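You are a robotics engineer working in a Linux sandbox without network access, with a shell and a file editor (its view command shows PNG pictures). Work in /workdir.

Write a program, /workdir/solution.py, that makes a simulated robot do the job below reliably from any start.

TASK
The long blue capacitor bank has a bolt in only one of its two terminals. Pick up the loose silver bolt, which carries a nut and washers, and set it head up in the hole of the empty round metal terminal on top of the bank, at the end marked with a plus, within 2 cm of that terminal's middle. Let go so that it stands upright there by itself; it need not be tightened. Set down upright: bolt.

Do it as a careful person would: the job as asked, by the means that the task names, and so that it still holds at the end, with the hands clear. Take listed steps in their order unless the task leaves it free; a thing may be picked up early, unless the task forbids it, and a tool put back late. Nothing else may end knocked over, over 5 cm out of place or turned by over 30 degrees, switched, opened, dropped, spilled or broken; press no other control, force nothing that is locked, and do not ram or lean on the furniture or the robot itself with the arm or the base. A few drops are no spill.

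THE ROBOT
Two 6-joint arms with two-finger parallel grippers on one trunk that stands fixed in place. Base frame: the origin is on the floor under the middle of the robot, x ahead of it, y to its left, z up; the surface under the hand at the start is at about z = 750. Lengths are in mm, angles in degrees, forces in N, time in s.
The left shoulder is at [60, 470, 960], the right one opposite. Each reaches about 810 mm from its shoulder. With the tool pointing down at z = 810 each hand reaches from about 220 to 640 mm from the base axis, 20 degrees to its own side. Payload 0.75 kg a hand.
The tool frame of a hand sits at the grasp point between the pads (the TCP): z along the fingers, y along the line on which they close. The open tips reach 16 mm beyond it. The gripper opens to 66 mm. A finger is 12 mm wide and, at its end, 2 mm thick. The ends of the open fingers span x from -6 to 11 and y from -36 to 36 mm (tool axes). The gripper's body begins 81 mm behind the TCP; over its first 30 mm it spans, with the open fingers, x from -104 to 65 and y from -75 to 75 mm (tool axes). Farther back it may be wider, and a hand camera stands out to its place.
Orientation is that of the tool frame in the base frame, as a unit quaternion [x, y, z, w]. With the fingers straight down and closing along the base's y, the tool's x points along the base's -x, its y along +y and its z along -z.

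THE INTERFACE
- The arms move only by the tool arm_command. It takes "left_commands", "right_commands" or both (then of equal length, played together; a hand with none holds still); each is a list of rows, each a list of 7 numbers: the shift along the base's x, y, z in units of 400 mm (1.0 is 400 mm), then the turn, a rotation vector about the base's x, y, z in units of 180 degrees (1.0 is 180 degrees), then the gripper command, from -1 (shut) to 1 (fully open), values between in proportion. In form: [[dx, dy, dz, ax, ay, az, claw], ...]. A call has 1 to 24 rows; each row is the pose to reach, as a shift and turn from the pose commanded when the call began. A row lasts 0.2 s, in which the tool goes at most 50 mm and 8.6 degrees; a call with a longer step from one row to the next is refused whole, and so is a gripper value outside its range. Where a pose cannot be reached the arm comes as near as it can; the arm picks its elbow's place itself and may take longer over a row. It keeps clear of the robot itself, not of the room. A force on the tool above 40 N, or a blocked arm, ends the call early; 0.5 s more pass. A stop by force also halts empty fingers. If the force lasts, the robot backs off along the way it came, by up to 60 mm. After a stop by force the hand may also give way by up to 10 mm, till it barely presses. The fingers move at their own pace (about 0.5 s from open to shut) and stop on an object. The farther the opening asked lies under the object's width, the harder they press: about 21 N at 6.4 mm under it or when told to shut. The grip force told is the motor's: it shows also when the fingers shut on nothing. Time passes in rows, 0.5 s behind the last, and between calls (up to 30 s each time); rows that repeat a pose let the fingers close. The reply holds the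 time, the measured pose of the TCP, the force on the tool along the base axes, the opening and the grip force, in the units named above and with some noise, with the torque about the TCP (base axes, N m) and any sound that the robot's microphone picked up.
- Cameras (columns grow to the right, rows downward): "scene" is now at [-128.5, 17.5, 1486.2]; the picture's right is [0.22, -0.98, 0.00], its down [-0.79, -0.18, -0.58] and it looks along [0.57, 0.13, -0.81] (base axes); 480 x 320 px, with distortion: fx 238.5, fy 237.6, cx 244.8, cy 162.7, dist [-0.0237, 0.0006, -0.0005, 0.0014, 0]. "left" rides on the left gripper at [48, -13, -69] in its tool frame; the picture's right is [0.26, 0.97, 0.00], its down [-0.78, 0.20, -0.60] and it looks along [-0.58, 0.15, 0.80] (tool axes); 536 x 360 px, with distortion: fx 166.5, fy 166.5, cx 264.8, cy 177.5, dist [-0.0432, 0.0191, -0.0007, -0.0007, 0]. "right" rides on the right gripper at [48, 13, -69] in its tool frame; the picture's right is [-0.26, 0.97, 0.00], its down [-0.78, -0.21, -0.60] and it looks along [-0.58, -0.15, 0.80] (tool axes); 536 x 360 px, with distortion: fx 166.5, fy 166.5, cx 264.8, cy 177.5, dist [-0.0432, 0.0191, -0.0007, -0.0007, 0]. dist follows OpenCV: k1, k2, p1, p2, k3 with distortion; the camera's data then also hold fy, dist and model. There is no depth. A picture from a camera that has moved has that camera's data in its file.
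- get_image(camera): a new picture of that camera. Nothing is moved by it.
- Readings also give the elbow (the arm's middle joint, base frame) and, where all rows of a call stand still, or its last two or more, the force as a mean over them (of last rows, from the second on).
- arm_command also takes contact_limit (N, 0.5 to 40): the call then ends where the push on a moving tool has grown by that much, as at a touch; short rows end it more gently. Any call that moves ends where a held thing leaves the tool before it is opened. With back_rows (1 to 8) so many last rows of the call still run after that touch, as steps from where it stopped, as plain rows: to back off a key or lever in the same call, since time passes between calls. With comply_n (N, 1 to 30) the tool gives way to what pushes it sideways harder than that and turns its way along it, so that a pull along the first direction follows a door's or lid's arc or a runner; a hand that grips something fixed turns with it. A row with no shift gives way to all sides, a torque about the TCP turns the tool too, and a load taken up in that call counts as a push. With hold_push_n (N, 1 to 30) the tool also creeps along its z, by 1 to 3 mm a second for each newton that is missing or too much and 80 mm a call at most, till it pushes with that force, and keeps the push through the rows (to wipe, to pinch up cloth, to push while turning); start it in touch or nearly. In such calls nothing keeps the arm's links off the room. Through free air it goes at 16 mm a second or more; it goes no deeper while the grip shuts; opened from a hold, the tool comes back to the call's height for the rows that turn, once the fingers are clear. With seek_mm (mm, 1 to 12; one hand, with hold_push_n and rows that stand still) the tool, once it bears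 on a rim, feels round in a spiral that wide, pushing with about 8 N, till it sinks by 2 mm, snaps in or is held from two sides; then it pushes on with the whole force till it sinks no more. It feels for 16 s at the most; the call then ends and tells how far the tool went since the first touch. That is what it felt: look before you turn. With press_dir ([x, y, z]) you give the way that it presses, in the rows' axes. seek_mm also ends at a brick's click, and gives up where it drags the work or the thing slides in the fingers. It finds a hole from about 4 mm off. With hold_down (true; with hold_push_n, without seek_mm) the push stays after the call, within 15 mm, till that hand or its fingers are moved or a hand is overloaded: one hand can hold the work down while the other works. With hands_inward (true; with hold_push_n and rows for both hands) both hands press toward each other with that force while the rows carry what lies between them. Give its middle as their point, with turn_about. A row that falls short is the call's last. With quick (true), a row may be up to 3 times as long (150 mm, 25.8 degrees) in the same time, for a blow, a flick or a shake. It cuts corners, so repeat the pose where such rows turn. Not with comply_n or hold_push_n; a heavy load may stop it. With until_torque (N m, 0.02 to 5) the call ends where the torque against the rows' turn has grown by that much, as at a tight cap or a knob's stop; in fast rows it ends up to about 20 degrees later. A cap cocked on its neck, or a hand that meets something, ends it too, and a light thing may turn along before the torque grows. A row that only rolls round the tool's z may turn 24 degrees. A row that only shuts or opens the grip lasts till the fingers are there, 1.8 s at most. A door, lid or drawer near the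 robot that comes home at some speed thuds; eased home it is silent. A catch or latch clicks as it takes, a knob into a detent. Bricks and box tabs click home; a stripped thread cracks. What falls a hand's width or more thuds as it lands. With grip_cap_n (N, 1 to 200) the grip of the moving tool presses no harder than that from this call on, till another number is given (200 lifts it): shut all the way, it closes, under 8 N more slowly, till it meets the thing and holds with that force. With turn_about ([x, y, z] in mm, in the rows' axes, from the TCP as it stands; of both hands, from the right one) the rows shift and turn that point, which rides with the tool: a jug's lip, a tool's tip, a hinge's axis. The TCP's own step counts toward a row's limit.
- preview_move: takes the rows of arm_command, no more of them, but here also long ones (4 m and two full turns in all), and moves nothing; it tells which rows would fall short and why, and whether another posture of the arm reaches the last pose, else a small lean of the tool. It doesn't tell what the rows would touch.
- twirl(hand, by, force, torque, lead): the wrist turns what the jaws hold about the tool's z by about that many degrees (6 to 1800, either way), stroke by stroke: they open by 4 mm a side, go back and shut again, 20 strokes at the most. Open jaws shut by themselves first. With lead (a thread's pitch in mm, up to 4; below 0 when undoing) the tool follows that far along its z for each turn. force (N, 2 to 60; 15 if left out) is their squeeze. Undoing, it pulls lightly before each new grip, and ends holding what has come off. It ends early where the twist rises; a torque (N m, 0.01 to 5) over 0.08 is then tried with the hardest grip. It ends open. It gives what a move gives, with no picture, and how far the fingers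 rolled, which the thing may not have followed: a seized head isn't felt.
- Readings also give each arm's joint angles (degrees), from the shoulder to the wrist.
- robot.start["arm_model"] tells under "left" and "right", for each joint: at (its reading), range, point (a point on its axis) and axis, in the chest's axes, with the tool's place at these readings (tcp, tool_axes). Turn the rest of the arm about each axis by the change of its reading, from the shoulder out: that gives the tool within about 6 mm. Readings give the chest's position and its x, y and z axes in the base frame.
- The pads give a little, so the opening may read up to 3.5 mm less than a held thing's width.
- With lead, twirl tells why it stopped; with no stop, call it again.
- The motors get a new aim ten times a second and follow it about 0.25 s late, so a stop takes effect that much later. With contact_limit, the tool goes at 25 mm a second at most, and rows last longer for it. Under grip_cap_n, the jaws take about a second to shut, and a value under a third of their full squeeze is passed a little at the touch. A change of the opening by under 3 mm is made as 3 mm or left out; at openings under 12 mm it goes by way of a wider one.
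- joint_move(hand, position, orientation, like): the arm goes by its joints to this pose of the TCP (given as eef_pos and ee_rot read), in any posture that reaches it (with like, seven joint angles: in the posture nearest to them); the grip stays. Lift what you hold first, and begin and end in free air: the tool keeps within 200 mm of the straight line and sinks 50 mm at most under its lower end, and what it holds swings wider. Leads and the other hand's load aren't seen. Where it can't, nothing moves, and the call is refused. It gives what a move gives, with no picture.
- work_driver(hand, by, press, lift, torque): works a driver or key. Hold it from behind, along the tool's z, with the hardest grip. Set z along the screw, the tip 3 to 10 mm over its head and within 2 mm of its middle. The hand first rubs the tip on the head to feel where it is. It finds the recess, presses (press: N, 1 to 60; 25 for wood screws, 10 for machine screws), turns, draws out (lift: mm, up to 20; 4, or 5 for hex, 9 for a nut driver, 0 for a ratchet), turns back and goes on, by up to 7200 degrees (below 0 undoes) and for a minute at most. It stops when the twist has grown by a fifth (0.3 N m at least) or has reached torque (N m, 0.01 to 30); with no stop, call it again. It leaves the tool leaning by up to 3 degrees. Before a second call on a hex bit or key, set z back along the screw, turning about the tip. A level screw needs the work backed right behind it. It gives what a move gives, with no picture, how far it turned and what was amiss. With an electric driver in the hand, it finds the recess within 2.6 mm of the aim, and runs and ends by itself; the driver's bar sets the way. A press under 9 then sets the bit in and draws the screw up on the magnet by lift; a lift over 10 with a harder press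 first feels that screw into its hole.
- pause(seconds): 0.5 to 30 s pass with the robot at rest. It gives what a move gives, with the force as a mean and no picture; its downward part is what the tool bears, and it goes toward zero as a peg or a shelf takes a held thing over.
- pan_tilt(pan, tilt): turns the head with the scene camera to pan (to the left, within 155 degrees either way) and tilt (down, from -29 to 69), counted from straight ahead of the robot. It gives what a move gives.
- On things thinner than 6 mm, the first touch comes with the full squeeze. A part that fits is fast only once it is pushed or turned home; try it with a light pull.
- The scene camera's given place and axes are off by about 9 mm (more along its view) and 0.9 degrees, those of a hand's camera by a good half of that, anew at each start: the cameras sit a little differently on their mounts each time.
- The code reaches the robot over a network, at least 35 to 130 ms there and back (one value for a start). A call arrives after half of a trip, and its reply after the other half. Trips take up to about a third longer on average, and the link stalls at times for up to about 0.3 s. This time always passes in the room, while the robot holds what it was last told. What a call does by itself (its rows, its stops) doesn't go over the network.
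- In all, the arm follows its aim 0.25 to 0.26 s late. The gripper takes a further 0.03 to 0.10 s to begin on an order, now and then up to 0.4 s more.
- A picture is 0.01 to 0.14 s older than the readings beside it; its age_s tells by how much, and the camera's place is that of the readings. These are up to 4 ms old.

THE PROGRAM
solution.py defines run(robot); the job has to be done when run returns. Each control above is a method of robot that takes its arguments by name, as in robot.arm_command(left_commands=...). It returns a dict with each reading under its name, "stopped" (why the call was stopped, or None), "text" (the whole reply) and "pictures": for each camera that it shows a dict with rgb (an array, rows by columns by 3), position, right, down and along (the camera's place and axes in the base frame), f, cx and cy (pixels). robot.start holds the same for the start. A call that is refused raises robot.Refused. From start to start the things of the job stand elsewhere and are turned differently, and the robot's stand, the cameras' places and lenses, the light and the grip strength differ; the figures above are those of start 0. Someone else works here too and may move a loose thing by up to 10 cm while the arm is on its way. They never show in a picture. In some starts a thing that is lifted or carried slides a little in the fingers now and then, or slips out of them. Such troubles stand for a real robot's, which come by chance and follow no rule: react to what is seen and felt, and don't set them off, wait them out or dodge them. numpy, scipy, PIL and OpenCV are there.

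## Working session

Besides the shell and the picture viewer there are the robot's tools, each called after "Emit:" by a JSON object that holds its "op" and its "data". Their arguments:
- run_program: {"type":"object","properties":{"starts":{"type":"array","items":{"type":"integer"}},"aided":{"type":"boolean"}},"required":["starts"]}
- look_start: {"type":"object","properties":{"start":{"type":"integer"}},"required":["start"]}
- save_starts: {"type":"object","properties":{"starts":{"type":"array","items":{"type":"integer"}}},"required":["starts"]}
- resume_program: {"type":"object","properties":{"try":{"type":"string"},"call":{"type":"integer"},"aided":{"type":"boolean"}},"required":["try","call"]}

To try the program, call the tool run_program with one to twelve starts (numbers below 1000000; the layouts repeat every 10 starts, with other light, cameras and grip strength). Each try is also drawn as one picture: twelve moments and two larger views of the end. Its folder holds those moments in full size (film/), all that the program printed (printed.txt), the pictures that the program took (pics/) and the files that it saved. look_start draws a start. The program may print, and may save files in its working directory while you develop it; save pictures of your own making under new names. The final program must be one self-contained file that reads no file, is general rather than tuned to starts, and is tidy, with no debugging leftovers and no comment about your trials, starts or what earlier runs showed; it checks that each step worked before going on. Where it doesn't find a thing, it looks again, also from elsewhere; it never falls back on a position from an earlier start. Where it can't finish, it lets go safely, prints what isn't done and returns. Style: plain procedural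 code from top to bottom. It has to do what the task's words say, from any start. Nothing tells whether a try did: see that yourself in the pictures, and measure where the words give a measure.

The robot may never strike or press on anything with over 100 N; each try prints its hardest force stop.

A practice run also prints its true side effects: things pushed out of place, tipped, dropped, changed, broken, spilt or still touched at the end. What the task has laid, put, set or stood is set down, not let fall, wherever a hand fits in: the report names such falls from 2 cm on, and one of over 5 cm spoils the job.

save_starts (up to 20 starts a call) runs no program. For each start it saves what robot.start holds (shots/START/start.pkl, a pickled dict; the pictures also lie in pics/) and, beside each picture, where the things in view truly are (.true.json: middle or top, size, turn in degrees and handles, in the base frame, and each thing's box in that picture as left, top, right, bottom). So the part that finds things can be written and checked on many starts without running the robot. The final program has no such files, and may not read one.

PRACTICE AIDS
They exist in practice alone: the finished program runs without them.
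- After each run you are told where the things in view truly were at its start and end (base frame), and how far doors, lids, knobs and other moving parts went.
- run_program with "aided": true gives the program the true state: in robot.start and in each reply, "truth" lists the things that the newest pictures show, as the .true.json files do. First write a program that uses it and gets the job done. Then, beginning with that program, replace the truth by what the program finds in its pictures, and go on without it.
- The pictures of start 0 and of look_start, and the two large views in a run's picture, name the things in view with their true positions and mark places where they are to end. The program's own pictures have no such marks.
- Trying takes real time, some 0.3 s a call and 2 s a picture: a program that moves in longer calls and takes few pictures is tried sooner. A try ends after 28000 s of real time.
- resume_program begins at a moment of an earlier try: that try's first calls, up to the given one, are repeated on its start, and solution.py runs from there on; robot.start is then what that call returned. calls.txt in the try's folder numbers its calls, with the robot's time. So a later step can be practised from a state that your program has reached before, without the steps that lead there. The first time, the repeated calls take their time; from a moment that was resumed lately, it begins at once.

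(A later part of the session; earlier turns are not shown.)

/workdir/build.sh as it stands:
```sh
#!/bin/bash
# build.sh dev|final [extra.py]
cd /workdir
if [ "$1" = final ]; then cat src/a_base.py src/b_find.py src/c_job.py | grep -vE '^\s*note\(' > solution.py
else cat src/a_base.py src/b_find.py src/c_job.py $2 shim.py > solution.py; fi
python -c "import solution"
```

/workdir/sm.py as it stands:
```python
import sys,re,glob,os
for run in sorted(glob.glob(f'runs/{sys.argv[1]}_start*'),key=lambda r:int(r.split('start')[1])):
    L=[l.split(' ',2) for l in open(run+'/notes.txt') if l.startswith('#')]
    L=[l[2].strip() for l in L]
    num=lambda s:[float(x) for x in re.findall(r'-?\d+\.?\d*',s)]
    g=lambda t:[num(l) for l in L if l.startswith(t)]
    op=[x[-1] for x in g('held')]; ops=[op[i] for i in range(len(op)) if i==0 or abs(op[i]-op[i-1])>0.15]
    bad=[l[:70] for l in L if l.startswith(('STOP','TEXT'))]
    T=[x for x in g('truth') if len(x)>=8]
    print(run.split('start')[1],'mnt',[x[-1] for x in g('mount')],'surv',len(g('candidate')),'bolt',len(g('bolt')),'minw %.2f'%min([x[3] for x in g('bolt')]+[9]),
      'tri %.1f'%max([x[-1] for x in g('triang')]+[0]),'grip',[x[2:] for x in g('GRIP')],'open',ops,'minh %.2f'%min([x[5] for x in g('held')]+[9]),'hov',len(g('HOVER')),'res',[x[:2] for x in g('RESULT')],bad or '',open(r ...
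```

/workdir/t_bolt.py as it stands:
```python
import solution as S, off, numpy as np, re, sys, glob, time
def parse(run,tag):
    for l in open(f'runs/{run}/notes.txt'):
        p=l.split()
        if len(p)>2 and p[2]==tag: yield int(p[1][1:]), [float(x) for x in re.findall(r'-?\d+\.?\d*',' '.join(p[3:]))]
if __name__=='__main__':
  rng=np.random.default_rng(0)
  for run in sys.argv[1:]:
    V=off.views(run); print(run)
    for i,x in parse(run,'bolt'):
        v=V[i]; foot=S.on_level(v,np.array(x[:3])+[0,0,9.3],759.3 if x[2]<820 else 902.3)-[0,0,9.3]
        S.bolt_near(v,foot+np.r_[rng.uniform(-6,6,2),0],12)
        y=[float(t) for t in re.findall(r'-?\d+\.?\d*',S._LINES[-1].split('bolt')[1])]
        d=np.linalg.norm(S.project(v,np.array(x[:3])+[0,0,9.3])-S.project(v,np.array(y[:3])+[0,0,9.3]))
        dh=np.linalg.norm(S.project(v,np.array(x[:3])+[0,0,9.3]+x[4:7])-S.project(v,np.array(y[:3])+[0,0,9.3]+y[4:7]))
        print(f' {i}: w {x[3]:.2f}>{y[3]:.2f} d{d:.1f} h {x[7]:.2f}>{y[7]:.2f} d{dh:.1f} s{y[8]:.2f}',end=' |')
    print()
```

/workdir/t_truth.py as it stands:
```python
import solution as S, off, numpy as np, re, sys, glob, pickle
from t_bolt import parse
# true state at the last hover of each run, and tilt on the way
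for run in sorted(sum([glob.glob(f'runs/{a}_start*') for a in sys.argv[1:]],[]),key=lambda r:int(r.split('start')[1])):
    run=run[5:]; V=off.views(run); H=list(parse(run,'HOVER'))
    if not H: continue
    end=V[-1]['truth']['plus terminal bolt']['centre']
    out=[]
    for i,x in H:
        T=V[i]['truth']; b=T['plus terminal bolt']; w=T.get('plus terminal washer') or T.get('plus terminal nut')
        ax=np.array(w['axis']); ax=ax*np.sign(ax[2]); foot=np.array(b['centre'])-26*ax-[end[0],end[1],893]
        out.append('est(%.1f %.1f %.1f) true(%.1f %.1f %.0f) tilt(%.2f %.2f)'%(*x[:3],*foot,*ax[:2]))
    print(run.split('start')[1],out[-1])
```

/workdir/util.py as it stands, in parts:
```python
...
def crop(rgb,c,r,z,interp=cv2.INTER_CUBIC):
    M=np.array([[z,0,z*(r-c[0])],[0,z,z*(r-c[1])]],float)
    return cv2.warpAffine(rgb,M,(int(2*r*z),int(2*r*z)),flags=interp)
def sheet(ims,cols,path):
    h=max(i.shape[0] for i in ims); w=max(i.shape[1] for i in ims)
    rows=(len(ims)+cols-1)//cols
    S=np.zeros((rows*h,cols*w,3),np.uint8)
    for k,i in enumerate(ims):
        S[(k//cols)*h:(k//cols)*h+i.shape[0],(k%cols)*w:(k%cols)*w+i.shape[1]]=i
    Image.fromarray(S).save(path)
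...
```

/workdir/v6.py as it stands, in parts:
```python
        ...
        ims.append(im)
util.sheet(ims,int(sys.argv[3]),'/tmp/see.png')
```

Emit:
{"op": "run_program", "data": {"starts": [100,101,102,103,104,105]}}

```text
start 100: the program ran to its end; ended at 71 s after 52 calls; force stops 0; side effects: none; picture: runs/052_start100/film.png
truly, at the start (base frame, mm): plus terminal bolt middle [248.0, 105.0, 776.0], turned -128.0 degrees; supercapacitor bank middle [335.0, 49.0, 821.0], turned -82.0 degrees; hand fan middle [246.0, 428.0, 831.0], turned 51.0 degrees; load resistor middle [380.0, -430.0, 757.0], turned -78.0 degrees; test lamp middle [500.0, -450.0, 771.0], turned -98.0 degrees; glass fuse middle [470.0, -535.0, 753.0], turned -65.0 degrees; adapter plus wire middle [369.0, 392.0, 779.0]; red tape marker middle [355.0, 369.0, 776.0], turned -91.0 degrees; fan stand middle [246.0, 428.0, 763.0], turned 51.0 degrees; spanner middle [270.0, -500.0, 754.0], turned -82.0 degrees; ceramic fuse middle [510.0, -547.0, 753.0], turned -105.0 degrees; marker pen middle [370.0, -640.0, 759.0], turned 7.0 degrees; adapter plus wire middle [352.0, 322.0, 759.0]; power strip middle [427.0, 374.0, 766.0], turned -115.0 degrees; nine-volt battery middle [620.0, -415.0, 774.0], turned -80.0 degrees; power adapter middle [486.0, 322.0, 791.0], turned -115.0 degrees
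truly, at the end (base frame, mm): plus terminal bolt middle [313.0, 204.0, 919.0], turned -140.0 degrees; supercapacitor bank middle [335.0, 49.0, 821.0], turned -82.0 degrees; plus terminal nut middle [313.0, 204.0, 908.0], turned to 90.0 degrees (shut 0.0, open 7862.0); plus spring washer middle [313.0, 204.0, 904.0], slid to 0.3 (shut 0.0, open 28.0); plus terminal washer middle [313.0, 203.0, 901.0], slid to -0.2 (shut 0.0, open 27.0); fan rotor middle [246.0, 428.0, 858.0], turned to -0.0 degrees (shut 0.0, open 360.0); hand fan middle [246.0, 428.0, 831.0], turned 51.0 degrees; power adapter middle [486.0, 322.0, 791.0], turned -115.0 degrees; red tape marker middle [355.0, 369.0, 776.0], turned -91.0 degrees; adapter plus wire middle [369.0, 392.0, 779.0]; fan button middle [260.0, 417.0, 792.0], slid to -0.0 (shut 0.0, open 2.0); adapter plus wire middle [352.0, 322.0, 759.0]; power strip middle [427.0, 374.0, 766.0], turned -115.0 degrees; taped splice middle [374.0, 273.0, 755.0], turned -90.0 degrees; load resistor middle [380.0, -430.0, 757.0], turned -78.0 degrees; adapter cord middle [488.0, 238.0, 771.0]
truly, parts that move: minus terminal washer slides from 0 (shut) to 43 (open) mm: -0 at the start, -0 to -0 on the way, -0 at the end; red alligator clip lever turns from 0 (shut) to 38 (open) degrees: -0 at the start, -0 to -0 on the way, -0 at the end; red probe-end clip lever turns from 0 (shut) to 38 (open) degrees: 3.4 at the start, 3.4 to 3.4 on the way, 3.4 at the end; plus terminal washer slides from 0 (shut) to 27 (open) mm: -0.2 at the start, -0.2 to -0.2 on the way, -0.2 at the end; fan rotor turns from 0 (shut) to 360 (open) degrees: -0 at the start, -0 to -0 on the way, -0 at the end; pliers handle turns from 0 (shut) to 34 (open) degrees: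 5 at the start, 5 to 5 on the way, 5 at the end; plus terminal nut turns from 0 (shut) to 7862 (open) degrees: 90 at the start, 90 to 90 on the way, 90 at the end; multimeter range dial turns from 0 (shut) to 180 (open) degrees: 54 at the start, 54 to 54 on the way, 54 at the end
The bolt stands in the plus terminal.

start 101: the program ran to its end; ended at 73 s after 53 calls; force stops 0; side effects: none; picture: runs/052_start101/film.png
truly, at the start (base frame, mm): plus terminal bolt middle [302.0, -20.0, 776.0], turned -111.0 degrees; supercapacitor bank middle [385.0, 49.0, 821.0], turned -82.0 degrees; minus terminal bolt middle [409.0, -117.0, 919.0], turned -82.0 degrees; minus terminal nut middle [409.0, -117.0, 900.0], turned to 90.0 degrees (shut 0.0, open 12470.0); minus terminal washer middle [409.0, -117.0, 894.0], slid to -0.0 (shut 0.0, open 43.0); plus terminal nut middle [302.0, -20.0, 765.0], turned to 90.0 degrees (shut 0.0, open 7862.0); plus terminal washer middle [302.0, -20.0, 758.0], slid to -0.2 (shut 0.0, open 27.0); fan rotor middle [296.0, 428.0, 858.0], turned to -0.0 degrees (shut 0.0, open 360.0); hand fan middle [296.0, 428.0, 831.0], turned 51.0 degrees; pliers handle middle [317.0, -197.0, 756.0], turned to 5.0 degrees (shut 0.0, open 34.0); pliers middle [338.0, -199.0, 756.0], turned 81.0 degrees; red tape marker middle [405.0, 369.0, 776.0], turned -91.0 degrees; adapter plus wire middle [402.0, 322.0, 759.0]; adapter plus wire middle [419.0, 392.0, 779.0]; adapter minus wire middle [480.0, 66.0, 752.0]; adapter plus wire middle [455.0, 223.0, 755.0]
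truly, at the end (base frame, mm): plus terminal bolt middle [363.0, 206.0, 919.0], turned -119.0 degrees; supercapacitor bank middle [385.0, 49.0, 821.0], turned -82.0 degrees; plus terminal nut middle [363.0, 206.0, 908.0], turned to 90.0 degrees (shut 0.0, open 7862.0); plus spring washer middle [363.0, 206.0, 904.0], slid to 0.3 (shut 0.0, open 28.0); plus terminal washer middle [363.0, 206.0, 901.0], slid to -0.2 (shut 0.0, open 27.0); fan rotor middle [296.0, 428.0, 858.0], turned to -0.0 degrees (shut 0.0, open 360.0); hand fan middle [296.0, 428.0, 831.0], turned 51.0 degrees; fan button middle [310.0, 417.0, 792.0], slid to -0.0 (shut 0.0, open 2.0); red tape marker middle [405.0, 369.0, 776.0], turned -91.0 degrees; adapter plus wire middle [419.0, 392.0, 779.0]; adapter plus wire middle [402.0, 322.0, 759.0]; minus terminal bolt middle [409.0, -117.0, 919.0], turned -82.0 degrees; power adapter middle [536.0, 322.0, 791.0], turned -115.0 degrees; taped splice middle [424.0, 273.0, 755.0], turned -90.0 degrees; power strip middle [477.0, 374.0, 766.0], turned -115.0 degrees; minus terminal nut middle [409.0, -117.0, 900.0], turned to 90.0 degrees (shut 0.0, open 12470.0)
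truly, parts that move: minus terminal nut turns from 0 (shut) to 12470 (open) degrees: 90 at the start, 90 to 90 on the way, 90 at the end; minus terminal washer slides from 0 (shut) to 43 (open) mm: -0 at the start, -0 to -0 on the way, -0 at the end; plus terminal nut turns from 0 (shut) to 7862 (open) degrees: 90 at the start, 90 to 90 on the way, 90 at the end; plus terminal washer slides from 0 (shut) to 27 (open) mm: -0.2 at the start, -0.2 to -0.2 on the way, -0.2 at the end; fan rotor turns from 0 (shut) to 360 (open) degrees: -0 at the start, -0 to -0 on the way, -0 at the end; pliers handle turns from 0 (shut) to 34 (open) degrees: 5 at the start, 5 to 5 on the way, 5 at the end; red alligator clip lever turns from 0 (shut) to 38 (open) degrees: -0 at the start, -0 to -0 on the way, -0 at the end; black alligator clip lever turns from 0 (shut) to 38 (open) degrees: -0 at the start, -0 to -0 on the way, -0 at the end
The bolt stands in the plus terminal.

start 102: the program ran to its end; ended at 69 s after 52 calls; force stops 0; side effects: none; picture: runs/052_start102/film.png
truly, at the start (base frame, mm): plus terminal bolt middle [302.0, 42.0, 776.0], turned -154.0 degrees; supercapacitor bank middle [385.0, 49.0, 821.0], turned -82.0 degrees; minus terminal bolt middle [409.0, -117.0, 919.0], turned -82.0 degrees; minus terminal nut middle [409.0, -117.0, 900.0], turned to 90.0 degrees (shut 0.0, open 12470.0); minus spring washer middle [409.0, -117.0, 896.0], slid to 0.3 (shut 0.0, open 44.0); minus terminal washer middle [409.0, -117.0, 894.0], slid to -0.0 (shut 0.0, open 43.0); plus terminal nut middle [302.0, 42.0, 765.0], turned to 90.0 degrees (shut 0.0, open 7862.0); plus terminal washer middle [302.0, 42.0, 758.0], slid to -0.2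 (shut 0.0, open 27.0); hand fan middle [296.0, 428.0, 831.0], turned 51.0 degrees; pliers handle middle [317.0, -197.0, 756.0], turned to 5.0 degrees (shut 0.0, open 34.0); pliers middle [338.0, -199.0, 756.0], turned 81.0 degrees; adapter minus wire middle [480.0, 66.0, 752.0]; fan button middle [310.0, 416.0, 792.0], slid to -0.0 (shut 0.0, open 2.0); black meter lead middle [516.0, 22.0, 762.0]; red meter lead middle [518.0, 43.0, 764.0]; adapter plus wire middle [464.0, 140.0, 754.0]
truly, at the end (base frame, mm): plus terminal bolt middle [363.0, 206.0, 919.0], turned -163.0 degrees; supercapacitor bank middle [385.0, 49.0, 821.0], turned -82.0 degrees; plus terminal nut middle [363.0, 206.0, 908.0], turned to 90.0 degrees (shut 0.0, open 7862.0); plus spring washer middle [363.0, 206.0, 904.0], slid to 0.3 (shut 0.0, open 28.0); plus terminal washer middle [363.0, 206.0, 901.0], slid to -0.2 (shut 0.0, open 27.0); fan rotor middle [296.0, 428.0, 858.0], turned to -0.0 degrees (shut 0.0, open 360.0); hand fan middle [296.0, 428.0, 831.0], turned 51.0 degrees; fan button middle [310.0, 416.0, 792.0], slid to -0.0 (shut 0.0, open 2.0); red tape marker middle [405.0, 368.0, 776.0], turned -91.0 degrees; adapter plus wire middle [419.0, 392.0, 779.0]; minus terminal bolt middle [409.0, -117.0, 919.0], turned -82.0 degrees; adapter plus wire middle [402.0, 322.0, 759.0]; power adapter middle [536.0, 322.0, 791.0], turned -115.0 degrees; power strip middle [477.0, 374.0, 766.0], turned -115.0 degrees; minus terminal nut middle [409.0, -117.0, 900.0], turned to 90.0 degrees (shut 0.0, open 12470.0); minus terminal washer middle [409.0, -117.0, 894.0], slid to -0.0 (shut 0.0, open 43.0)
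truly, parts that move: minus terminal nut turns from 0 (shut) to 12470 (open) degrees: 90 at the start, 90 to 90 on the way, 90 at the end; minus spring washer slides from 0 (shut) to 44 (open) mm: 0.3 at the start, 0.3 to 0.3 on the way, 0.3 at the end; minus terminal washer slides from 0 (shut) to 43 (open) mm: -0 at the start, -0 to -0 on the way, -0 at the end; plus terminal nut turns from 0 (shut) to 7862 (open) degrees: 90 at the start, 90 to 90 on the way, 90 at the end; plus terminal washer slides from 0 (shut) to 27 (open) mm: -0.2 at the start, -0.2 to -0.2 on the way, -0.2 at the end; pliers handle turns from 0 (shut) to 34 (open) degrees: 5 at the start, 5 to 5 on the way, 5 at the end; fan button slides from 0 (shut) to 2 (open) mm: -0 at the start, -0 to -0 on the way, -0 at the end; black alligator clip lever turns from 0 (shut) to 38 (open) degrees: -0 at the start, -0 to -0 on the way, -0 at the end
The bolt stands in the plus terminal.

start 103: the program ran to its end; ended at 64 s after 52 calls; force stops 0; side effects: none; picture: runs/052_start103/film.png
truly, at the start (base frame, mm): plus terminal bolt middle [304.0, 30.0, 776.0], turned 174.0 degrees; supercapacitor bank middle [385.0, 99.0, 821.0], turned -82.0 degrees; spanner middle [320.0, -450.0, 754.0], turned -82.0 degrees; fan rotor middle [296.0, 478.0, 858.0], turned to -0.0 degrees (shut 0.0, open 360.0); load resistor middle [430.0, -380.0, 757.0], turned -78.0 degrees; marker pen middle [420.0, -590.0, 759.0], turned 7.0 degrees; glass fuse middle [520.0, -485.0, 753.0], turned -65.0 degrees; hand fan middle [296.0, 478.0, 831.0], turned 51.0 degrees; test lamp middle [550.0, -400.0, 771.0], turned -98.0 degrees; ceramic fuse middle [560.0, -497.0, 753.0], turned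 -105.0 degrees; pen middle [400.0, -660.0, 755.0], turned -6.0 degrees; red tape marker middle [405.0, 419.0, 776.0], turned -91.0 degrees; adapter plus wire middle [402.0, 372.0, 759.0]; power adapter middle [536.0, 372.0, 791.0], turned -115.0 degrees; power strip middle [477.0, 424.0, 766.0], turned -115.0 degrees; adapter plus wire middle [455.0, 273.0, 755.0]
truly, at the end (base frame, mm): plus terminal bolt middle [363.0, 256.0, 919.0], turned 173.0 degrees; supercapacitor bank middle [385.0, 99.0, 821.0], turned -82.0 degrees; plus terminal nut middle [363.0, 256.0, 908.0], turned to 90.0 degrees (shut 0.0, open 7862.0); plus spring washer middle [363.0, 256.0, 904.0], slid to 0.3 (shut 0.0, open 28.0); plus terminal washer middle [363.0, 256.0, 901.0], slid to -0.2 (shut 0.0, open 27.0); fan rotor middle [296.0, 478.0, 858.0], turned to -0.0 degrees (shut 0.0, open 360.0); hand fan middle [296.0, 478.0, 831.0], turned 51.0 degrees; red tape marker middle [405.0, 419.0, 776.0], turned -91.0 degrees; fan button middle [310.0, 467.0, 792.0], slid to -0.0 (shut 0.0, open 2.0); adapter plus wire middle [419.0, 442.0, 779.0]; adapter plus wire middle [402.0, 372.0, 759.0]; power adapter middle [536.0, 372.0, 791.0], turned -115.0 degrees; taped splice middle [424.0, 323.0, 755.0], turned -90.0 degrees; power strip middle [477.0, 424.0, 766.0], turned -115.0 degrees; spanner middle [320.0, -450.0, 754.0], turned -82.0 degrees; load resistor middle [430.0, -380.0, 757.0], turned -78.0 degrees
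truly, parts that move: fan rotor turns from 0 (shut) to 360 (open) degrees: -0 at the start, -0 to -0 on the way, -0 at the end; red alligator clip lever turns from 0 (shut) to 38 (open) degrees: -0 at the start, -0 to -0 on the way, -0 at the end; minus terminal washer slides from 0 (shut) to 43 (open) mm: -0 at the start, -0 to -0 on the way, -0 at the end; plus terminal nut turns from 0 (shut) to 7862 (open) degrees: 90 at the start, 90 to 90 on the way, 90 at the end; plus terminal washer slides from 0 (shut) to 27 (open) mm: -0.2 at the start, -0.2 to -0.2 on the way, -0.2 at the end; multimeter range dial turns from 0 (shut) to 180 (open) degrees: 54 at the start, 54 to 54 on the way, 54 at the end; black probe-end clip lever turns from 0 (shut) to 38 (open) degrees: 3.1 at the start, 3.1 to 3.1 on the way, 3.1 at the end; pliers handle turns from 0 (shut) to 34 (open) degrees: 5 at the start, 5 to 5 on the way, 5 at the end
The bolt stands in the plus terminal.

start 104: the program ran to its end; ended at 81 s after 65 calls; force stops 0; side effects: none; picture: runs/052_start104/film.png
truly, at the start (base frame, mm): plus terminal bolt middle [237.0, -12.0, 776.0], turned -114.0 degrees; supercapacitor bank middle [335.0, 49.0, 821.0], turned -82.0 degrees; minus terminal bolt middle [359.0, -117.0, 919.0], turned -82.0 degrees; minus terminal washer middle [359.0, -117.0, 894.0], slid to -0.0 (shut 0.0, open 43.0); fan rotor middle [246.0, 428.0, 858.0], turned to -0.0 degrees (shut 0.0, open 360.0); plus terminal washer middle [237.0, -12.0, 758.0], slid to -0.2 (shut 0.0, open 27.0); hand fan middle [246.0, 428.0, 831.0], turned 51.0 degrees; unmarked bare wire end middle [389.0, -46.0, 751.0], turned -90.0 degrees; adapter plus wire middle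 [369.0, 392.0, 779.0]; red-flagged bare wire end middle [391.0, 422.0, 779.0], turned -90.0 degrees; red tape marker middle [355.0, 368.0, 776.0], turned -91.0 degrees; power adapter middle [486.0, 322.0, 791.0], turned -115.0 degrees; adapter minus wire middle [430.0, 66.0, 752.0]; black meter lead middle [466.0, 22.0, 762.0]; red meter lead middle [468.0, 43.0, 764.0]; power strip middle [427.0, 374.0, 766.0], turned -115.0 degrees
truly, at the end (base frame, mm): plus terminal bolt middle [313.0, 206.0, 919.0], turned -124.0 degrees; supercapacitor bank middle [335.0, 49.0, 821.0], turned -82.0 degrees; plus terminal nut middle [313.0, 206.0, 908.0], turned to 90.0 degrees (shut 0.0, open 7862.0); plus spring washer middle [313.0, 206.0, 904.0], slid to 0.3 (shut 0.0, open 28.0); plus terminal washer middle [313.0, 206.0, 901.0], slid to -0.2 (shut 0.0, open 27.0); fan rotor middle [246.0, 428.0, 858.0], turned to -0.0 degrees (shut 0.0, open 360.0); hand fan middle [246.0, 428.0, 831.0], turned 51.0 degrees; red tape marker middle [355.0, 368.0, 776.0], turned -91.0 degrees; adapter plus wire middle [369.0, 392.0, 779.0]; power adapter middle [486.0, 322.0, 791.0], turned -115.0 degrees; minus terminal bolt middle [359.0, -117.0, 919.0], turned -82.0 degrees; fan button middle [260.0, 416.0, 792.0], slid to -0.0 (shut 0.0, open 2.0); adapter plus wire middle [352.0, 322.0, 759.0]; minus terminal nut middle [359.0, -117.0, 900.0], turned to 90.0 degrees (shut 0.0, open 12470.0); power strip middle [427.0, 374.0, 766.0], turned -115.0 degrees; minus spring washer middle [359.0, -117.0, 896.0], slid to 0.3 (shut 0.0, open 44.0)
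truly, parts that move: minus terminal washer slides from 0 (shut) to 43 (open) mm: -0 at the start, -0 to -0 on the way, -0 at the end; fan rotor turns from 0 (shut) to 360 (open) degrees: -0 at the start, -0 to -0 on the way, -0 at the end; plus terminal washer slides from 0 (shut) to 27 (open) mm: -0.2 at the start, -0.2 to -0.2 on the way, -0.2 at the end; red alligator clip lever turns from 0 (shut) to 38 (open) degrees: -0 at the start, -0 to -0 on the way, -0 at the end; red probe-end clip lever turns from 0 (shut) to 38 (open) degrees: 3.4 at the start, 3.4 to 3.4 on the way, 3.4 at the end; black alligator clip lever turns from 0 (shut) to 38 (open) degrees: -0 at the start, -0 to -0 on the way, -0 at the end; pliers handle turns from 0 (shut) to 34 (open) degrees: 5 at the start, 5 to 5 on the way, 5 at the end; minus terminal nut turns from 0 (shut) to 12470 (open) degrees: 90 at the start, 90 to 90 on the way, 90 at the end
The bolt stands in the plus terminal.

start 105: the program ran to its end; ended at 69 s after 52 calls; force stops 0; side effects: none; picture: runs/052_start105/film.png
truly, at the start (base frame, mm): plus terminal bolt middle [340.0, -26.0, 776.0], turned 77.0 degrees; supercapacitor bank middle [435.0, 49.0, 821.0], turned -82.0 degrees; minus terminal bolt middle [459.0, -117.0, 919.0], turned -82.0 degrees; minus terminal nut middle [459.0, -117.0, 900.0], turned to 90.0 degrees (shut 0.0, open 12470.0); minus spring washer middle [459.0, -117.0, 896.0], slid to 0.3 (shut 0.0, open 44.0); minus terminal washer middle [459.0, -117.0, 894.0], slid to -0.0 (shut 0.0, open 43.0); plus terminal nut middle [340.0, -26.0, 765.0], turned to 90.0 degrees (shut 0.0, open 7862.0); plus terminal washer middle [340.0, -26.0, 758.0],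 slid to -0.2 (shut 0.0, open 27.0); pliers handle middle [367.0, -197.0, 756.0], turned to 5.0 degrees (shut 0.0, open 34.0); pliers middle [388.0, -199.0, 756.0], turned 81.0 degrees; fan rotor middle [346.0, 428.0, 858.0], turned to -0.0 degrees (shut 0.0, open 360.0); hand fan middle [346.0, 428.0, 831.0], turned 51.0 degrees; black alligator clip lever middle [452.0, -260.0, 756.0], turned to -0.0 degrees (shut 0.0, open 38.0); black alligator clip middle [459.0, -257.0, 756.0], turned 138.0 degrees; black banana plug middle [601.0, -68.0, 783.0], turned -97.0 degrees; red banana plug middle [604.0, -49.0, 783.0], turned -97.0 degrees
truly, at the end (base frame, mm): plus terminal bolt middle [413.0, 206.0, 919.0], turned 68.0 degrees; supercapacitor bank middle [435.0, 49.0, 821.0], turned -82.0 degrees; plus terminal nut middle [413.0, 206.0, 908.0], turned to 90.0 degrees (shut 0.0, open 7862.0); plus spring washer middle [413.0, 206.0, 904.0], slid to 0.3 (shut 0.0, open 28.0); plus terminal washer middle [413.0, 206.0, 901.0], slid to -0.2 (shut 0.0, open 27.0); fan rotor middle [346.0, 428.0, 858.0], turned to -0.0 degrees (shut 0.0, open 360.0); hand fan middle [346.0, 428.0, 831.0], turned 51.0 degrees; fan button middle [360.0, 417.0, 792.0], slid to -0.0 (shut 0.0, open 2.0); red tape marker middle [455.0, 369.0, 776.0], turned -91.0 degrees; adapter plus wire middle [469.0, 392.0, 779.0]; minus terminal bolt middle [458.0, -117.0, 919.0], turned -82.0 degrees; adapter plus wire middle [452.0, 322.0, 759.0]; fan stand middle [346.0, 428.0, 763.0], turned 51.0 degrees; minus terminal nut middle [458.0, -117.0, 900.0], turned to 90.0 degrees (shut 0.0, open 12470.0); minus terminal washer middle [458.0, -117.0, 894.0], slid to -0.0 (shut 0.0, open 43.0);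 power adapter middle [586.0, 322.0, 791.0], turned -115.0 degrees
truly, parts that move: minus terminal nut turns from 0 (shut) to 12470 (open) degrees: 90 at the start, 90 to 90 on the way, 90 at the end; minus spring washer slides from 0 (shut) to 44 (open) mm: 0.3 at the start, 0.3 to 0.3 on the way, 0.3 at the end; minus terminal washer slides from 0 (shut) to 43 (open) mm: -0 at the start, -0 to -0 on the way, -0 at the end; plus terminal nut turns from 0 (shut) to 7862 (open) degrees: 90 at the start, 90 to 90 on the way, 90 at the end; plus terminal washer slides from 0 (shut) to 27 (open) mm: -0.2 at the start, -0.2 to -0.2 on the way, -0.2 at the end; pliers handle turns from 0 (shut) to 34 (open) degrees: 5 at the start, 5 to 5 on the way, 5 at the end; fan rotor turns from 0 (shut) to 360 (open) degrees: -0 at the start, -0 to -0 on the way, -0 at the end; black alligator clip lever turns from 0 (shut) to 38 (open) degrees: -0 at the start, -0 to -0 on the way, -0 at the end
The bolt stands in the plus terminal.
```

```bash
cd /workdir && ls runs/052_start100/film runs/052_start100/pics | tr '\n' ' '; tail -12 runs/052_start100/calls.txt | cut -c1-200; grep -h "truth" runs/044_start0/notes.txt | sed -n '1p;$p'; grep -h "truth" runs/046_start10/notes.txt | sed -n '1p;4p;$p'
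```

```text
runs/052_start100/film: 00_0s.png 01_7s.png 02_13s.png 03_23s.png 04_30s.png 05_36s.png 06_41s.png 07_47s.png 08_52s.png 09_64s.png 10_71s.png 11_71s.png  runs/052_start100/pics: 000_left.json 000_left.png 000_right.json 000_right.png 000_scene.json 000_scene.png 006_left.json 006_left.png 008_left.json 008_left.png 012_scene.json 012_scene.png 014_left.json 014_left.png 017_left.json 017_left.png 020_left.json 020_left.png 023_left.json 023_left.png 025_left.json 025_left.png 027_left.json 027_left.png 030_left.json 030_left.png 032_left.json 032_left.png 037_left.json 037_left.png 042_left.json 042_left.png 045_left.json 045_left.png 047_left.json 047_left.png 049_left.json 049_left.png 052_left.json 052_left.png 054_left.json 054_left.png 056_left.json 056_left.png 060_left.json 060_left.png 41 56.4 s get_image
42 58.0 s arm_command
43 58.1 s get_image
44 59.7 s arm_command
45 59.9 s get_image
46 62.3 s arm_command
47 62.4 s get_image
48 64.2 s arm_command
49 65.6 s arm_command
50 65.8 s get_image
51 68.4 s arm_command
52 70.6 s arm_command
#3 v-1    truth [[248.0 105.0 776.0] -128.0 750.0] None [335.0 49.0 821.0]
#48 v17    truth [[313.0 206.0 919.0] -138.0 893.0] [0.000 0.000] [335.0 49.0 821.0]
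#5 v-1    truth None None [335.0 49.0 821.0]
#12 v1    truth None None [335.0 49.0 821.0]
#50 v17    truth [[313.0 206.0 919.0] -142.0 893.0] [0.000 0.000] [335.0 49.0 821.0]
```

View /workdir/runs/052_start100/film.png

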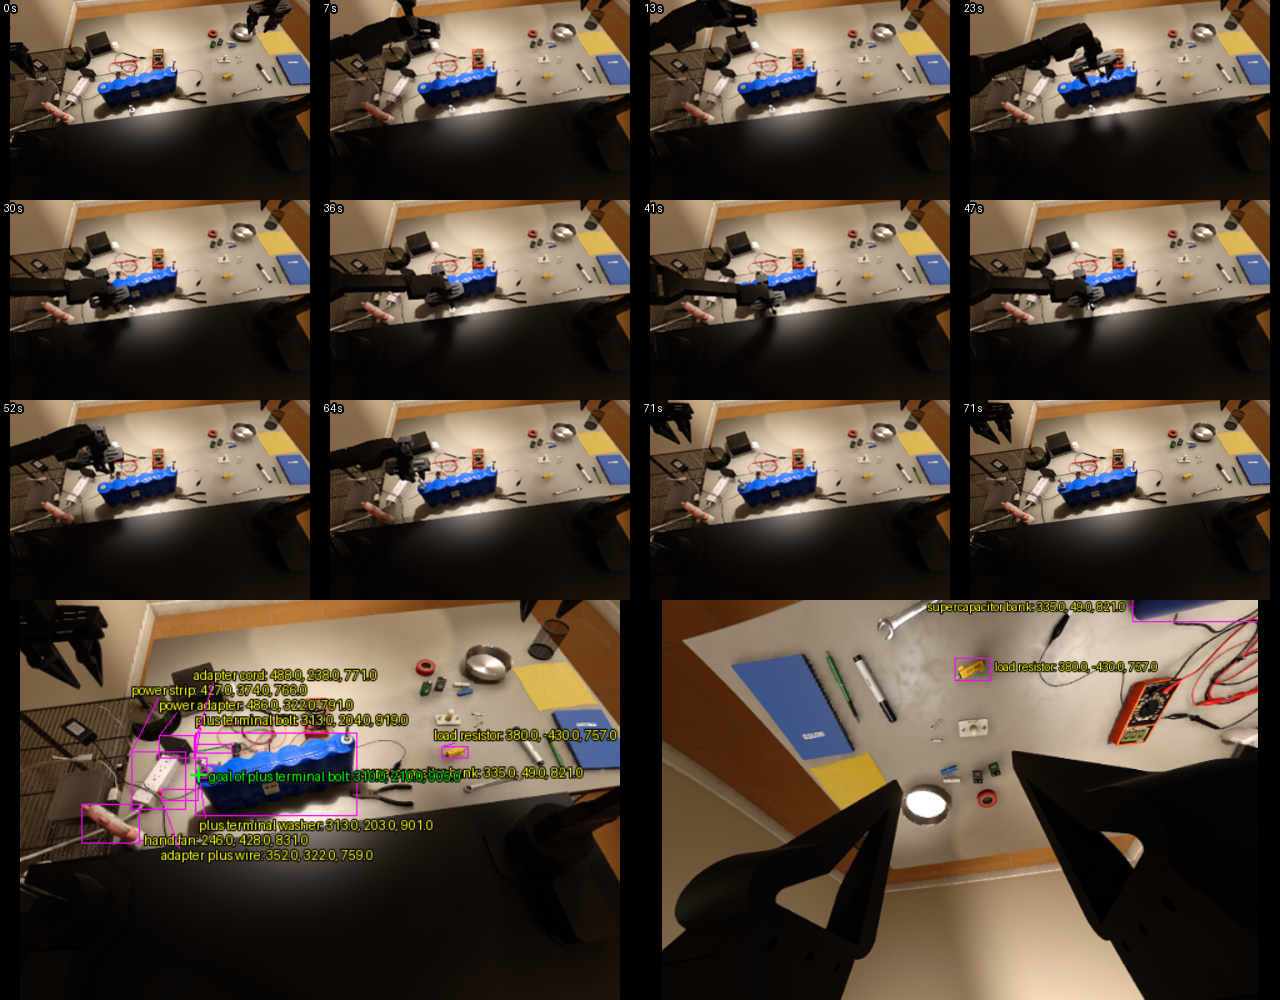

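```bash
cd /workdir && cat > v7.py <<'EOF'
# v7.py cols radius zoom RUN:n ... : the last n left pictures of final-style runs
import cv2,util,sys,glob,numpy as np
from PIL import Image
ims=[]
for a in sys.argv[4:]:
    r,n=a.split(':')
    for f in sorted(glob.glob(f'runs/{r}/pics/*_left.png'))[-int(n):]:
        im=util.gam(util.crop(np.array(Image.open(f).convert('RGB')),(275,135),int(sys.argv[2]),float(sys.argv[3])),0.7)
        cv2.putText(im,f'{r[9:]}:{f[-12:-9]}',(3,14),0,0.5,(255,255,0),1); ims.append(im)
util.sheet(ims,int(sys.argv[1]),'/tmp/see.png')
EOF
python v7.py 3 50 5 052_start100:3 052_start101:3
```

```text
(no output)
```

View /tmp/see.png

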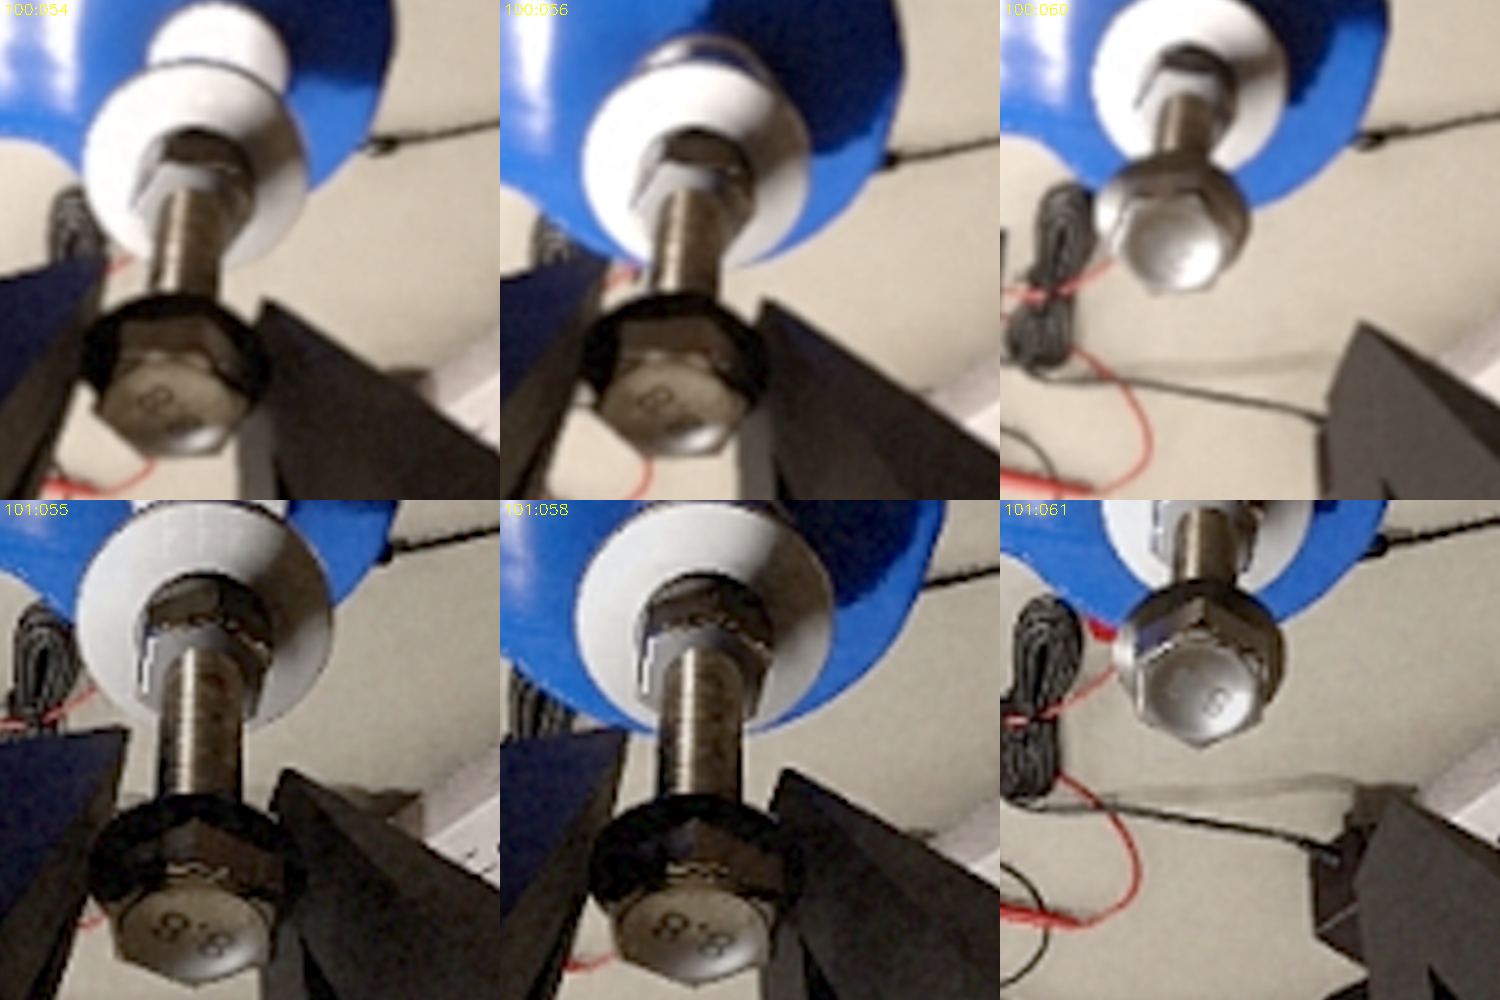

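```bash
cd /workdir && ./build.sh dev
```

```text
(no output)
```

Emit:
{"op": "run_program", "data": {"starts": [100,104], "aided": true}}

```text
start 100: the program ran to its end; ended at 71 s after 52 calls; force stops 0; side effects: none; picture: runs/053_start100/film.png
truly, at the start (base frame, mm): plus terminal bolt middle [248.0, 105.0, 776.0], turned -128.0 degrees; supercapacitor bank middle [335.0, 49.0, 821.0], turned -82.0 degrees; hand fan middle [246.0, 428.0, 831.0], turned 51.0 degrees; load resistor middle [380.0, -430.0, 757.0], turned -78.0 degrees; test lamp middle [500.0, -450.0, 771.0], turned -98.0 degrees; glass fuse middle [470.0, -535.0, 753.0], turned -65.0 degrees; adapter plus wire middle [369.0, 392.0, 779.0]; red tape marker middle [355.0, 369.0, 776.0], turned -91.0 degrees; fan stand middle [246.0, 428.0, 763.0], turned 51.0 degrees; spanner middle [270.0, -500.0, 754.0], turned -82.0 degrees; ceramic fuse middle [510.0, -547.0, 753.0], turned -105.0 degrees; marker pen middle [370.0, -640.0, 759.0], turned 7.0 degrees; adapter plus wire middle [352.0, 322.0, 759.0]; power strip middle [427.0, 374.0, 766.0], turned -115.0 degrees; nine-volt battery middle [620.0, -415.0, 774.0], turned -80.0 degrees; power adapter middle [486.0, 322.0, 791.0], turned -115.0 degrees
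truly, at the end (base frame, mm): plus terminal bolt middle [313.0, 206.0, 919.0], turned -135.0 degrees; supercapacitor bank middle [335.0, 49.0, 821.0], turned -82.0 degrees; plus terminal nut middle [313.0, 206.0, 908.0], turned to 90.0 degrees (shut 0.0, open 7862.0); plus spring washer middle [313.0, 206.0, 904.0], slid to 0.3 (shut 0.0, open 28.0); plus terminal washer middle [313.0, 206.0, 901.0], slid to -0.2 (shut 0.0, open 27.0); fan rotor middle [246.0, 428.0, 858.0], turned to -0.0 degrees (shut 0.0, open 360.0); hand fan middle [246.0, 428.0, 831.0], turned 51.0 degrees; power adapter middle [486.0, 322.0, 791.0], turned -115.0 degrees; adapter plus wire middle [369.0, 392.0, 779.0]; red tape marker middle [355.0, 369.0, 776.0], turned -91.0 degrees; red-flagged bare wire end middle [391.0, 422.0, 779.0], turned -90.0 degrees; fan button middle [260.0, 417.0, 792.0], slid to -0.0 (shut 0.0, open 2.0); adapter plus wire middle [352.0, 322.0, 759.0]; power strip middle [427.0, 374.0, 766.0], turned -115.0 degrees; taped splice middle [374.0, 273.0, 755.0], turned -90.0 degrees; load resistor middle [380.0, -430.0, 757.0], turned -78.0 degrees
truly, parts that move: minus terminal washer slides from 0 (shut) to 43 (open) mm: -0 at the start, -0 to -0 on the way, -0 at the end; red alligator clip lever turns from 0 (shut) to 38 (open) degrees: -0 at the start, -0 to -0 on the way, -0 at the end; red probe-end clip lever turns from 0 (shut) to 38 (open) degrees: 3.4 at the start, 3.4 to 3.4 on the way, 3.4 at the end; plus terminal washer slides from 0 (shut) to 27 (open) mm: -0.2 at the start, -0.2 to -0.2 on the way, -0.2 at the end; fan rotor turns from 0 (shut) to 360 (open) degrees: -0 at the start, -0 to -0 on the way, -0 at the end; pliers handle turns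 from 0 (shut) to 34 (open) degrees: 5 at the start, 5 to 5 on the way, 5 at the end; plus terminal nut turns from 0 (shut) to 7862 (open) degrees: 90 at the start, 90 to 90 on the way, 90 at the end; multimeter range dial turns from 0 (shut) to 180 (open) degrees: 54 at the start, 54 to 54 on the way, 54 at the end
The bolt stands in the plus terminal.

start 104: the program ran to its end; ended at 81 s after 65 calls; force stops 0; side effects: none; picture: runs/053_start104/film.png
truly, at the start (base frame, mm): plus terminal bolt middle [237.0, -12.0, 776.0], turned -114.0 degrees; supercapacitor bank middle [335.0, 49.0, 821.0], turned -82.0 degrees; minus terminal bolt middle [359.0, -117.0, 919.0], turned -82.0 degrees; minus terminal washer middle [359.0, -117.0, 894.0], slid to -0.0 (shut 0.0, open 43.0); fan rotor middle [246.0, 428.0, 858.0], turned to -0.0 degrees (shut 0.0, open 360.0); plus terminal washer middle [237.0, -12.0, 758.0], slid to -0.2 (shut 0.0, open 27.0); hand fan middle [246.0, 428.0, 831.0], turned 51.0 degrees; unmarked bare wire end middle [389.0, -46.0, 751.0], turned -90.0 degrees; adapter plus wire middle [369.0, 392.0, 779.0]; red-flagged bare wire end middle [391.0, 422.0, 779.0], turned -90.0 degrees; red tape marker middle [355.0, 368.0, 776.0], turned -91.0 degrees; power adapter middle [486.0, 322.0, 791.0], turned -115.0 degrees; adapter minus wire middle [430.0, 66.0, 752.0]; black meter lead middle [466.0, 22.0, 762.0]; red meter lead middle [468.0, 43.0, 764.0]; power strip middle [427.0, 374.0, 766.0], turned -115.0 degrees
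truly, at the end (base frame, mm): plus terminal bolt middle [313.0, 206.0, 919.0], turned -123.0 degrees; supercapacitor bank middle [335.0, 49.0, 821.0], turned -82.0 degrees; plus terminal nut middle [313.0, 206.0, 908.0], turned to 90.0 degrees (shut 0.0, open 7862.0); plus spring washer middle [313.0, 206.0, 904.0], slid to 0.3 (shut 0.0, open 28.0); plus terminal washer middle [313.0, 206.0, 901.0], slid to -0.2 (shut 0.0, open 27.0); fan rotor middle [246.0, 428.0, 858.0], turned to -0.0 degrees (shut 0.0, open 360.0); hand fan middle [246.0, 428.0, 831.0], turned 51.0 degrees; red tape marker middle [355.0, 368.0, 776.0], turned -91.0 degrees; adapter plus wire middle [369.0, 392.0, 779.0]; power adapter middle [486.0, 322.0, 791.0], turned -115.0 degrees; minus terminal bolt middle [359.0, -117.0, 919.0], turned -82.0 degrees; fan button middle [260.0, 416.0, 792.0], slid to -0.0 (shut 0.0, open 2.0); adapter plus wire middle [352.0, 322.0, 759.0]; minus terminal nut middle [359.0, -117.0, 900.0], turned to 90.0 degrees (shut 0.0, open 12470.0); power strip middle [427.0, 374.0, 766.0], turned -115.0 degrees; minus spring washer middle [359.0, -117.0, 896.0], slid to 0.3 (shut 0.0, open 44.0)
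truly, parts that move: minus terminal washer slides from 0 (shut) to 43 (open) mm: -0 at the start, -0 to -0 on the way, -0 at the end; fan rotor turns from 0 (shut) to 360 (open) degrees: -0 at the start, -0 to -0 on the way, -0 at the end; plus terminal washer slides from 0 (shut) to 27 (open) mm: -0.2 at the start, -0.2 to -0.2 on the way, -0.2 at the end; red alligator clip lever turns from 0 (shut) to 38 (open) degrees: -0 at the start, -0 to -0 on the way, -0 at the end; red probe-end clip lever turns from 0 (shut) to 38 (open) degrees: 3.4 at the start, 3.4 to 3.4 on the way, 3.4 at the end; black alligator clip lever turns from 0 (shut) to 38 (open) degrees: -0 at the start, -0 to -0 on the way, -0 at the end; pliers handle turns from 0 (shut) to 34 (open) degrees: 5 at the start, 5 to 5 on the way, 5 at the end; plus terminal nut turns from 0 (shut) to 7862 (open) degrees: 90 at the start, 90 to 90 on the way, 90 at the end
The bolt stands in the plus terminal.
```

```bash
cd /workdir && python sm.py 053; python t_truth.py 053; grep -v MOVE runs/053_start100/notes.txt | cut -c1-140 | tail -48
```

```text
100 mnt [1.0] surv 1 bolt 7 minw 0.83 tri 2.4 grip [[2.6, -1.1, 1.4]] open [13.9, 15.1] minh 0.77 hov 1 res [[-0.791, -0.36]]  The bolt sta
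104 mnt [1.0] surv 1 bolt 7 minw 0.62 tri 1.0 grip [[2.5, -0.572, 4.2]] open [14.6] minh 0.80 hov 3 res [[0.306, 0.208]]  The bolt sta
100 est(0.6 0.1 8.2) true(-0.3 0.7 9) tilt(0.01 0.01)
104 est(0.2 0.3 7.7) true(0.3 0.0 6) tilt(-0.01 0.00)
#19 v5 bolt [251.5 111.9 747.5] 0.883 [-0.069 -0.367 41.7] 1.0 1.4
#19 v5 triangulate [256.1 113.6 747.8] [-2.6 -0.317 5.4] 1.8
#21 v5    truth [[248.0 105.0 776.0] -128.0 750.0] [0.000 0.000] [335.0 49.0 821.0]
#21 v6 bolt [255.5 113.3 748.0] 0.833 [0.541 -0.564 40.6] 1.0 1.4
#21 v6 triangulate [255.3 112.6 747.5] [-2.8 -0.405 4.2] 1.5
#23 v6    truth [[248.0 105.0 776.0] -128.0 750.0] [0.000 0.000] [335.0 49.0 821.0]
#23 v7 bolt [254.9 112.7 747.3] 0.967 [-0.139 -0.526 41.8] 0.958 1.5
#23 v7 triangulate [255.0 112.2 747.3] [-3.0 -0.421 3.6] 1.9
#25 v7    truth [[248.0 105.0 776.0] -128.0 750.0] [0.000 0.000] [335.0 49.0 821.0]
#25 v8 bolt [255.2 112.1 747.6] 0.917 [-0.172 -0.284 41.7] 0.958 1.5
#25 v8 triangulate [255.1 111.9 747.2] [-3.1 -0.381 3.7] 2.3
#27 v8    truth [[248.0 105.0 776.0] -128.0 750.0] [0.000 0.000] [335.0 49.0 821.0]
#27 v9 bolt [255.3 112.3 747.5] 0.883 [-0.182 -0.136 41.7] 1.0 1.5
#27 v9 triangulate [255.2 112.2 747.1] [-3.1 -0.310 3.7] 2.4
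#29 v9 LANDED [1.1 -0.562 -1.1]
#31 v9    truth [[248.0 105.0 776.0] -129.0 750.0] [0.000 0.000] [335.0 49.0 821.0]
#31 v10 held [2.6 0.000 1.0] up [-0.017 -0.005] 0.817 0.251 open 13.9
#31 v10 GRIP 13.9 5.2 [2.6 -1.1 1.4]
#35 v10    truth [[311.0 135.0 988.0] -138.0 961.0] [0.020 0.030] [335.0 49.0 821.0]
#35 v11 held [3.2 0.004 5.2] up [0.033 0.035] 0.800 0.625 open 15.1
#35 v11 terminal [314.7 208.2 892.4] 1.0 1.0
#35 v11 triangulate [314.7 208.2 892.4] [-3.1 -0.310 3.7] 0.000
#37 v11    truth [[312.0 147.0 960.0] -137.0 934.0] [-0.020 0.010] [335.0 49.0 821.0]
#37 v12 held [3.2 0.002 5.2] up [0.001 0.015] 0.917 0.630 open 15.1
#37 v12 terminal [315.3 209.0 892.2] 1.0 1.0
#37 v12 triangulate [315.6 209.6 893.4] [-2.5 -0.642 3.5] 0.503
#39 v12    truth [[311.0 174.0 957.0] -138.0 931.0] [-0.010 0.010] [335.0 49.0 821.0]
#39 v13 held [3.2 -0.000 5.2] up [-0.000 0.003] 0.767 0.629 open 15.1
#39 v13 terminal [316.0 210.6 891.7] 1.0 1.0
#39 v13 triangulate [315.8 210.7 892.2] [-2.4 -0.725 3.8] 0.628
#41 v13    truth [[315.0 206.0 987.0] -138.0 961.0] [-0.020 0.010] [335.0 49.0 821.0]
#41 v14 held [3.2 -0.003 5.1] up [-0.008 -0.000] 0.883 0.693 open 15.1
#41 v14 terminal [316.0 211.0 890.3] 1.0 0.917
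#41 v14 triangulate [316.1 210.6 891.7] [-2.5 -0.968 4.0] 0.548
#43 v14    truth [[311.0 209.0 965.0] -138.0 939.0] [0.000 0.000] [335.0 49.0 821.0]
#43 v15 held [3.2 -0.002 5.1] up [0.003 -0.006] 0.900 0.652 open 15.1
#43 v15 terminal [316.7 210.9 890.4] 0.812 1.0
#43 v15 triangulate [316.3 210.9 891.5] [-2.4 -1.0 4.0] 0.595
#45 v15    truth [[312.0 206.0 945.0] -138.0 919.0] [-0.010 0.010] [335.0 49.0 821.0]
#45 v16 held [3.2 -0.002 5.1] up [-0.005 0.003] 0.817 0.672 open 15.1
#45 v16 terminal [316.3 211.1 893.4] 0.688 0.167
#45 v16 triangulate [317.2 211.5 892.1] [-2.2 -1.4 4.0] 0.906
#47 v16    truth [[313.0 207.0 928.0] -138.0 902.0] [0.010 0.010] [335.0 49.0 821.0]
#47 v17 held [3.2 -0.002 5.1] up [0.002 0.004] 0.800 0.705 open 15.1
#47 v17 HOVER [0.589 0.076 8.2] 0.005
#50 v17    truth [[313.0 206.0 919.0] -135.0 893.0] [0.000 0.000] [335.0 49.0 821.0]
#50 v18 bolt [316.2 211.1 892.6] 0.933 [0.393 -0.389 40.8] 0.000 1.3
#50 v18 RESULT [-0.791 -0.360 0.000]
```

```bash
cd /workdir && cat > solution.py <<'EOF'
def show(tag, r):
    T = {t["name"]: t for t in r["truth"] if t["name"].startswith("plus")}
    print(tag, r["left_eef_pos"], r["left_opening"], {k[5:]: (v["centre"], v.get("axis"), v.get("foot_top_z")) for k, v in T.items()})
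def run(robot):
    show("hover", robot.get_image(camera="left"))
    robot.arm_command(left_commands=[[0,0,0,0,0,0,36/33-1]]*4)
    show("open", robot.get_image(camera="left"))
    robot.pause(seconds=3)
    show("later", robot.get_image(camera="left"))
EOF
cat runs/052_start100/pics/056_left.json | head -c 900
```

```text
{"position": [258.1, 200.5, 1011.0], "right": [-0.1789, 0.9838, -0.0099], "down": [0.6771, 0.1304, 0.7242], "along": [0.7138, 0.1228, -0.6894], "f": 166.5, "cx": 264.8, "cy": 177.5, "fy": 166.5, "dist": [-0.0432, 0.0191, -0.0007, -0.0007, 0], "model": "radial", "age_s": 0.11}
```

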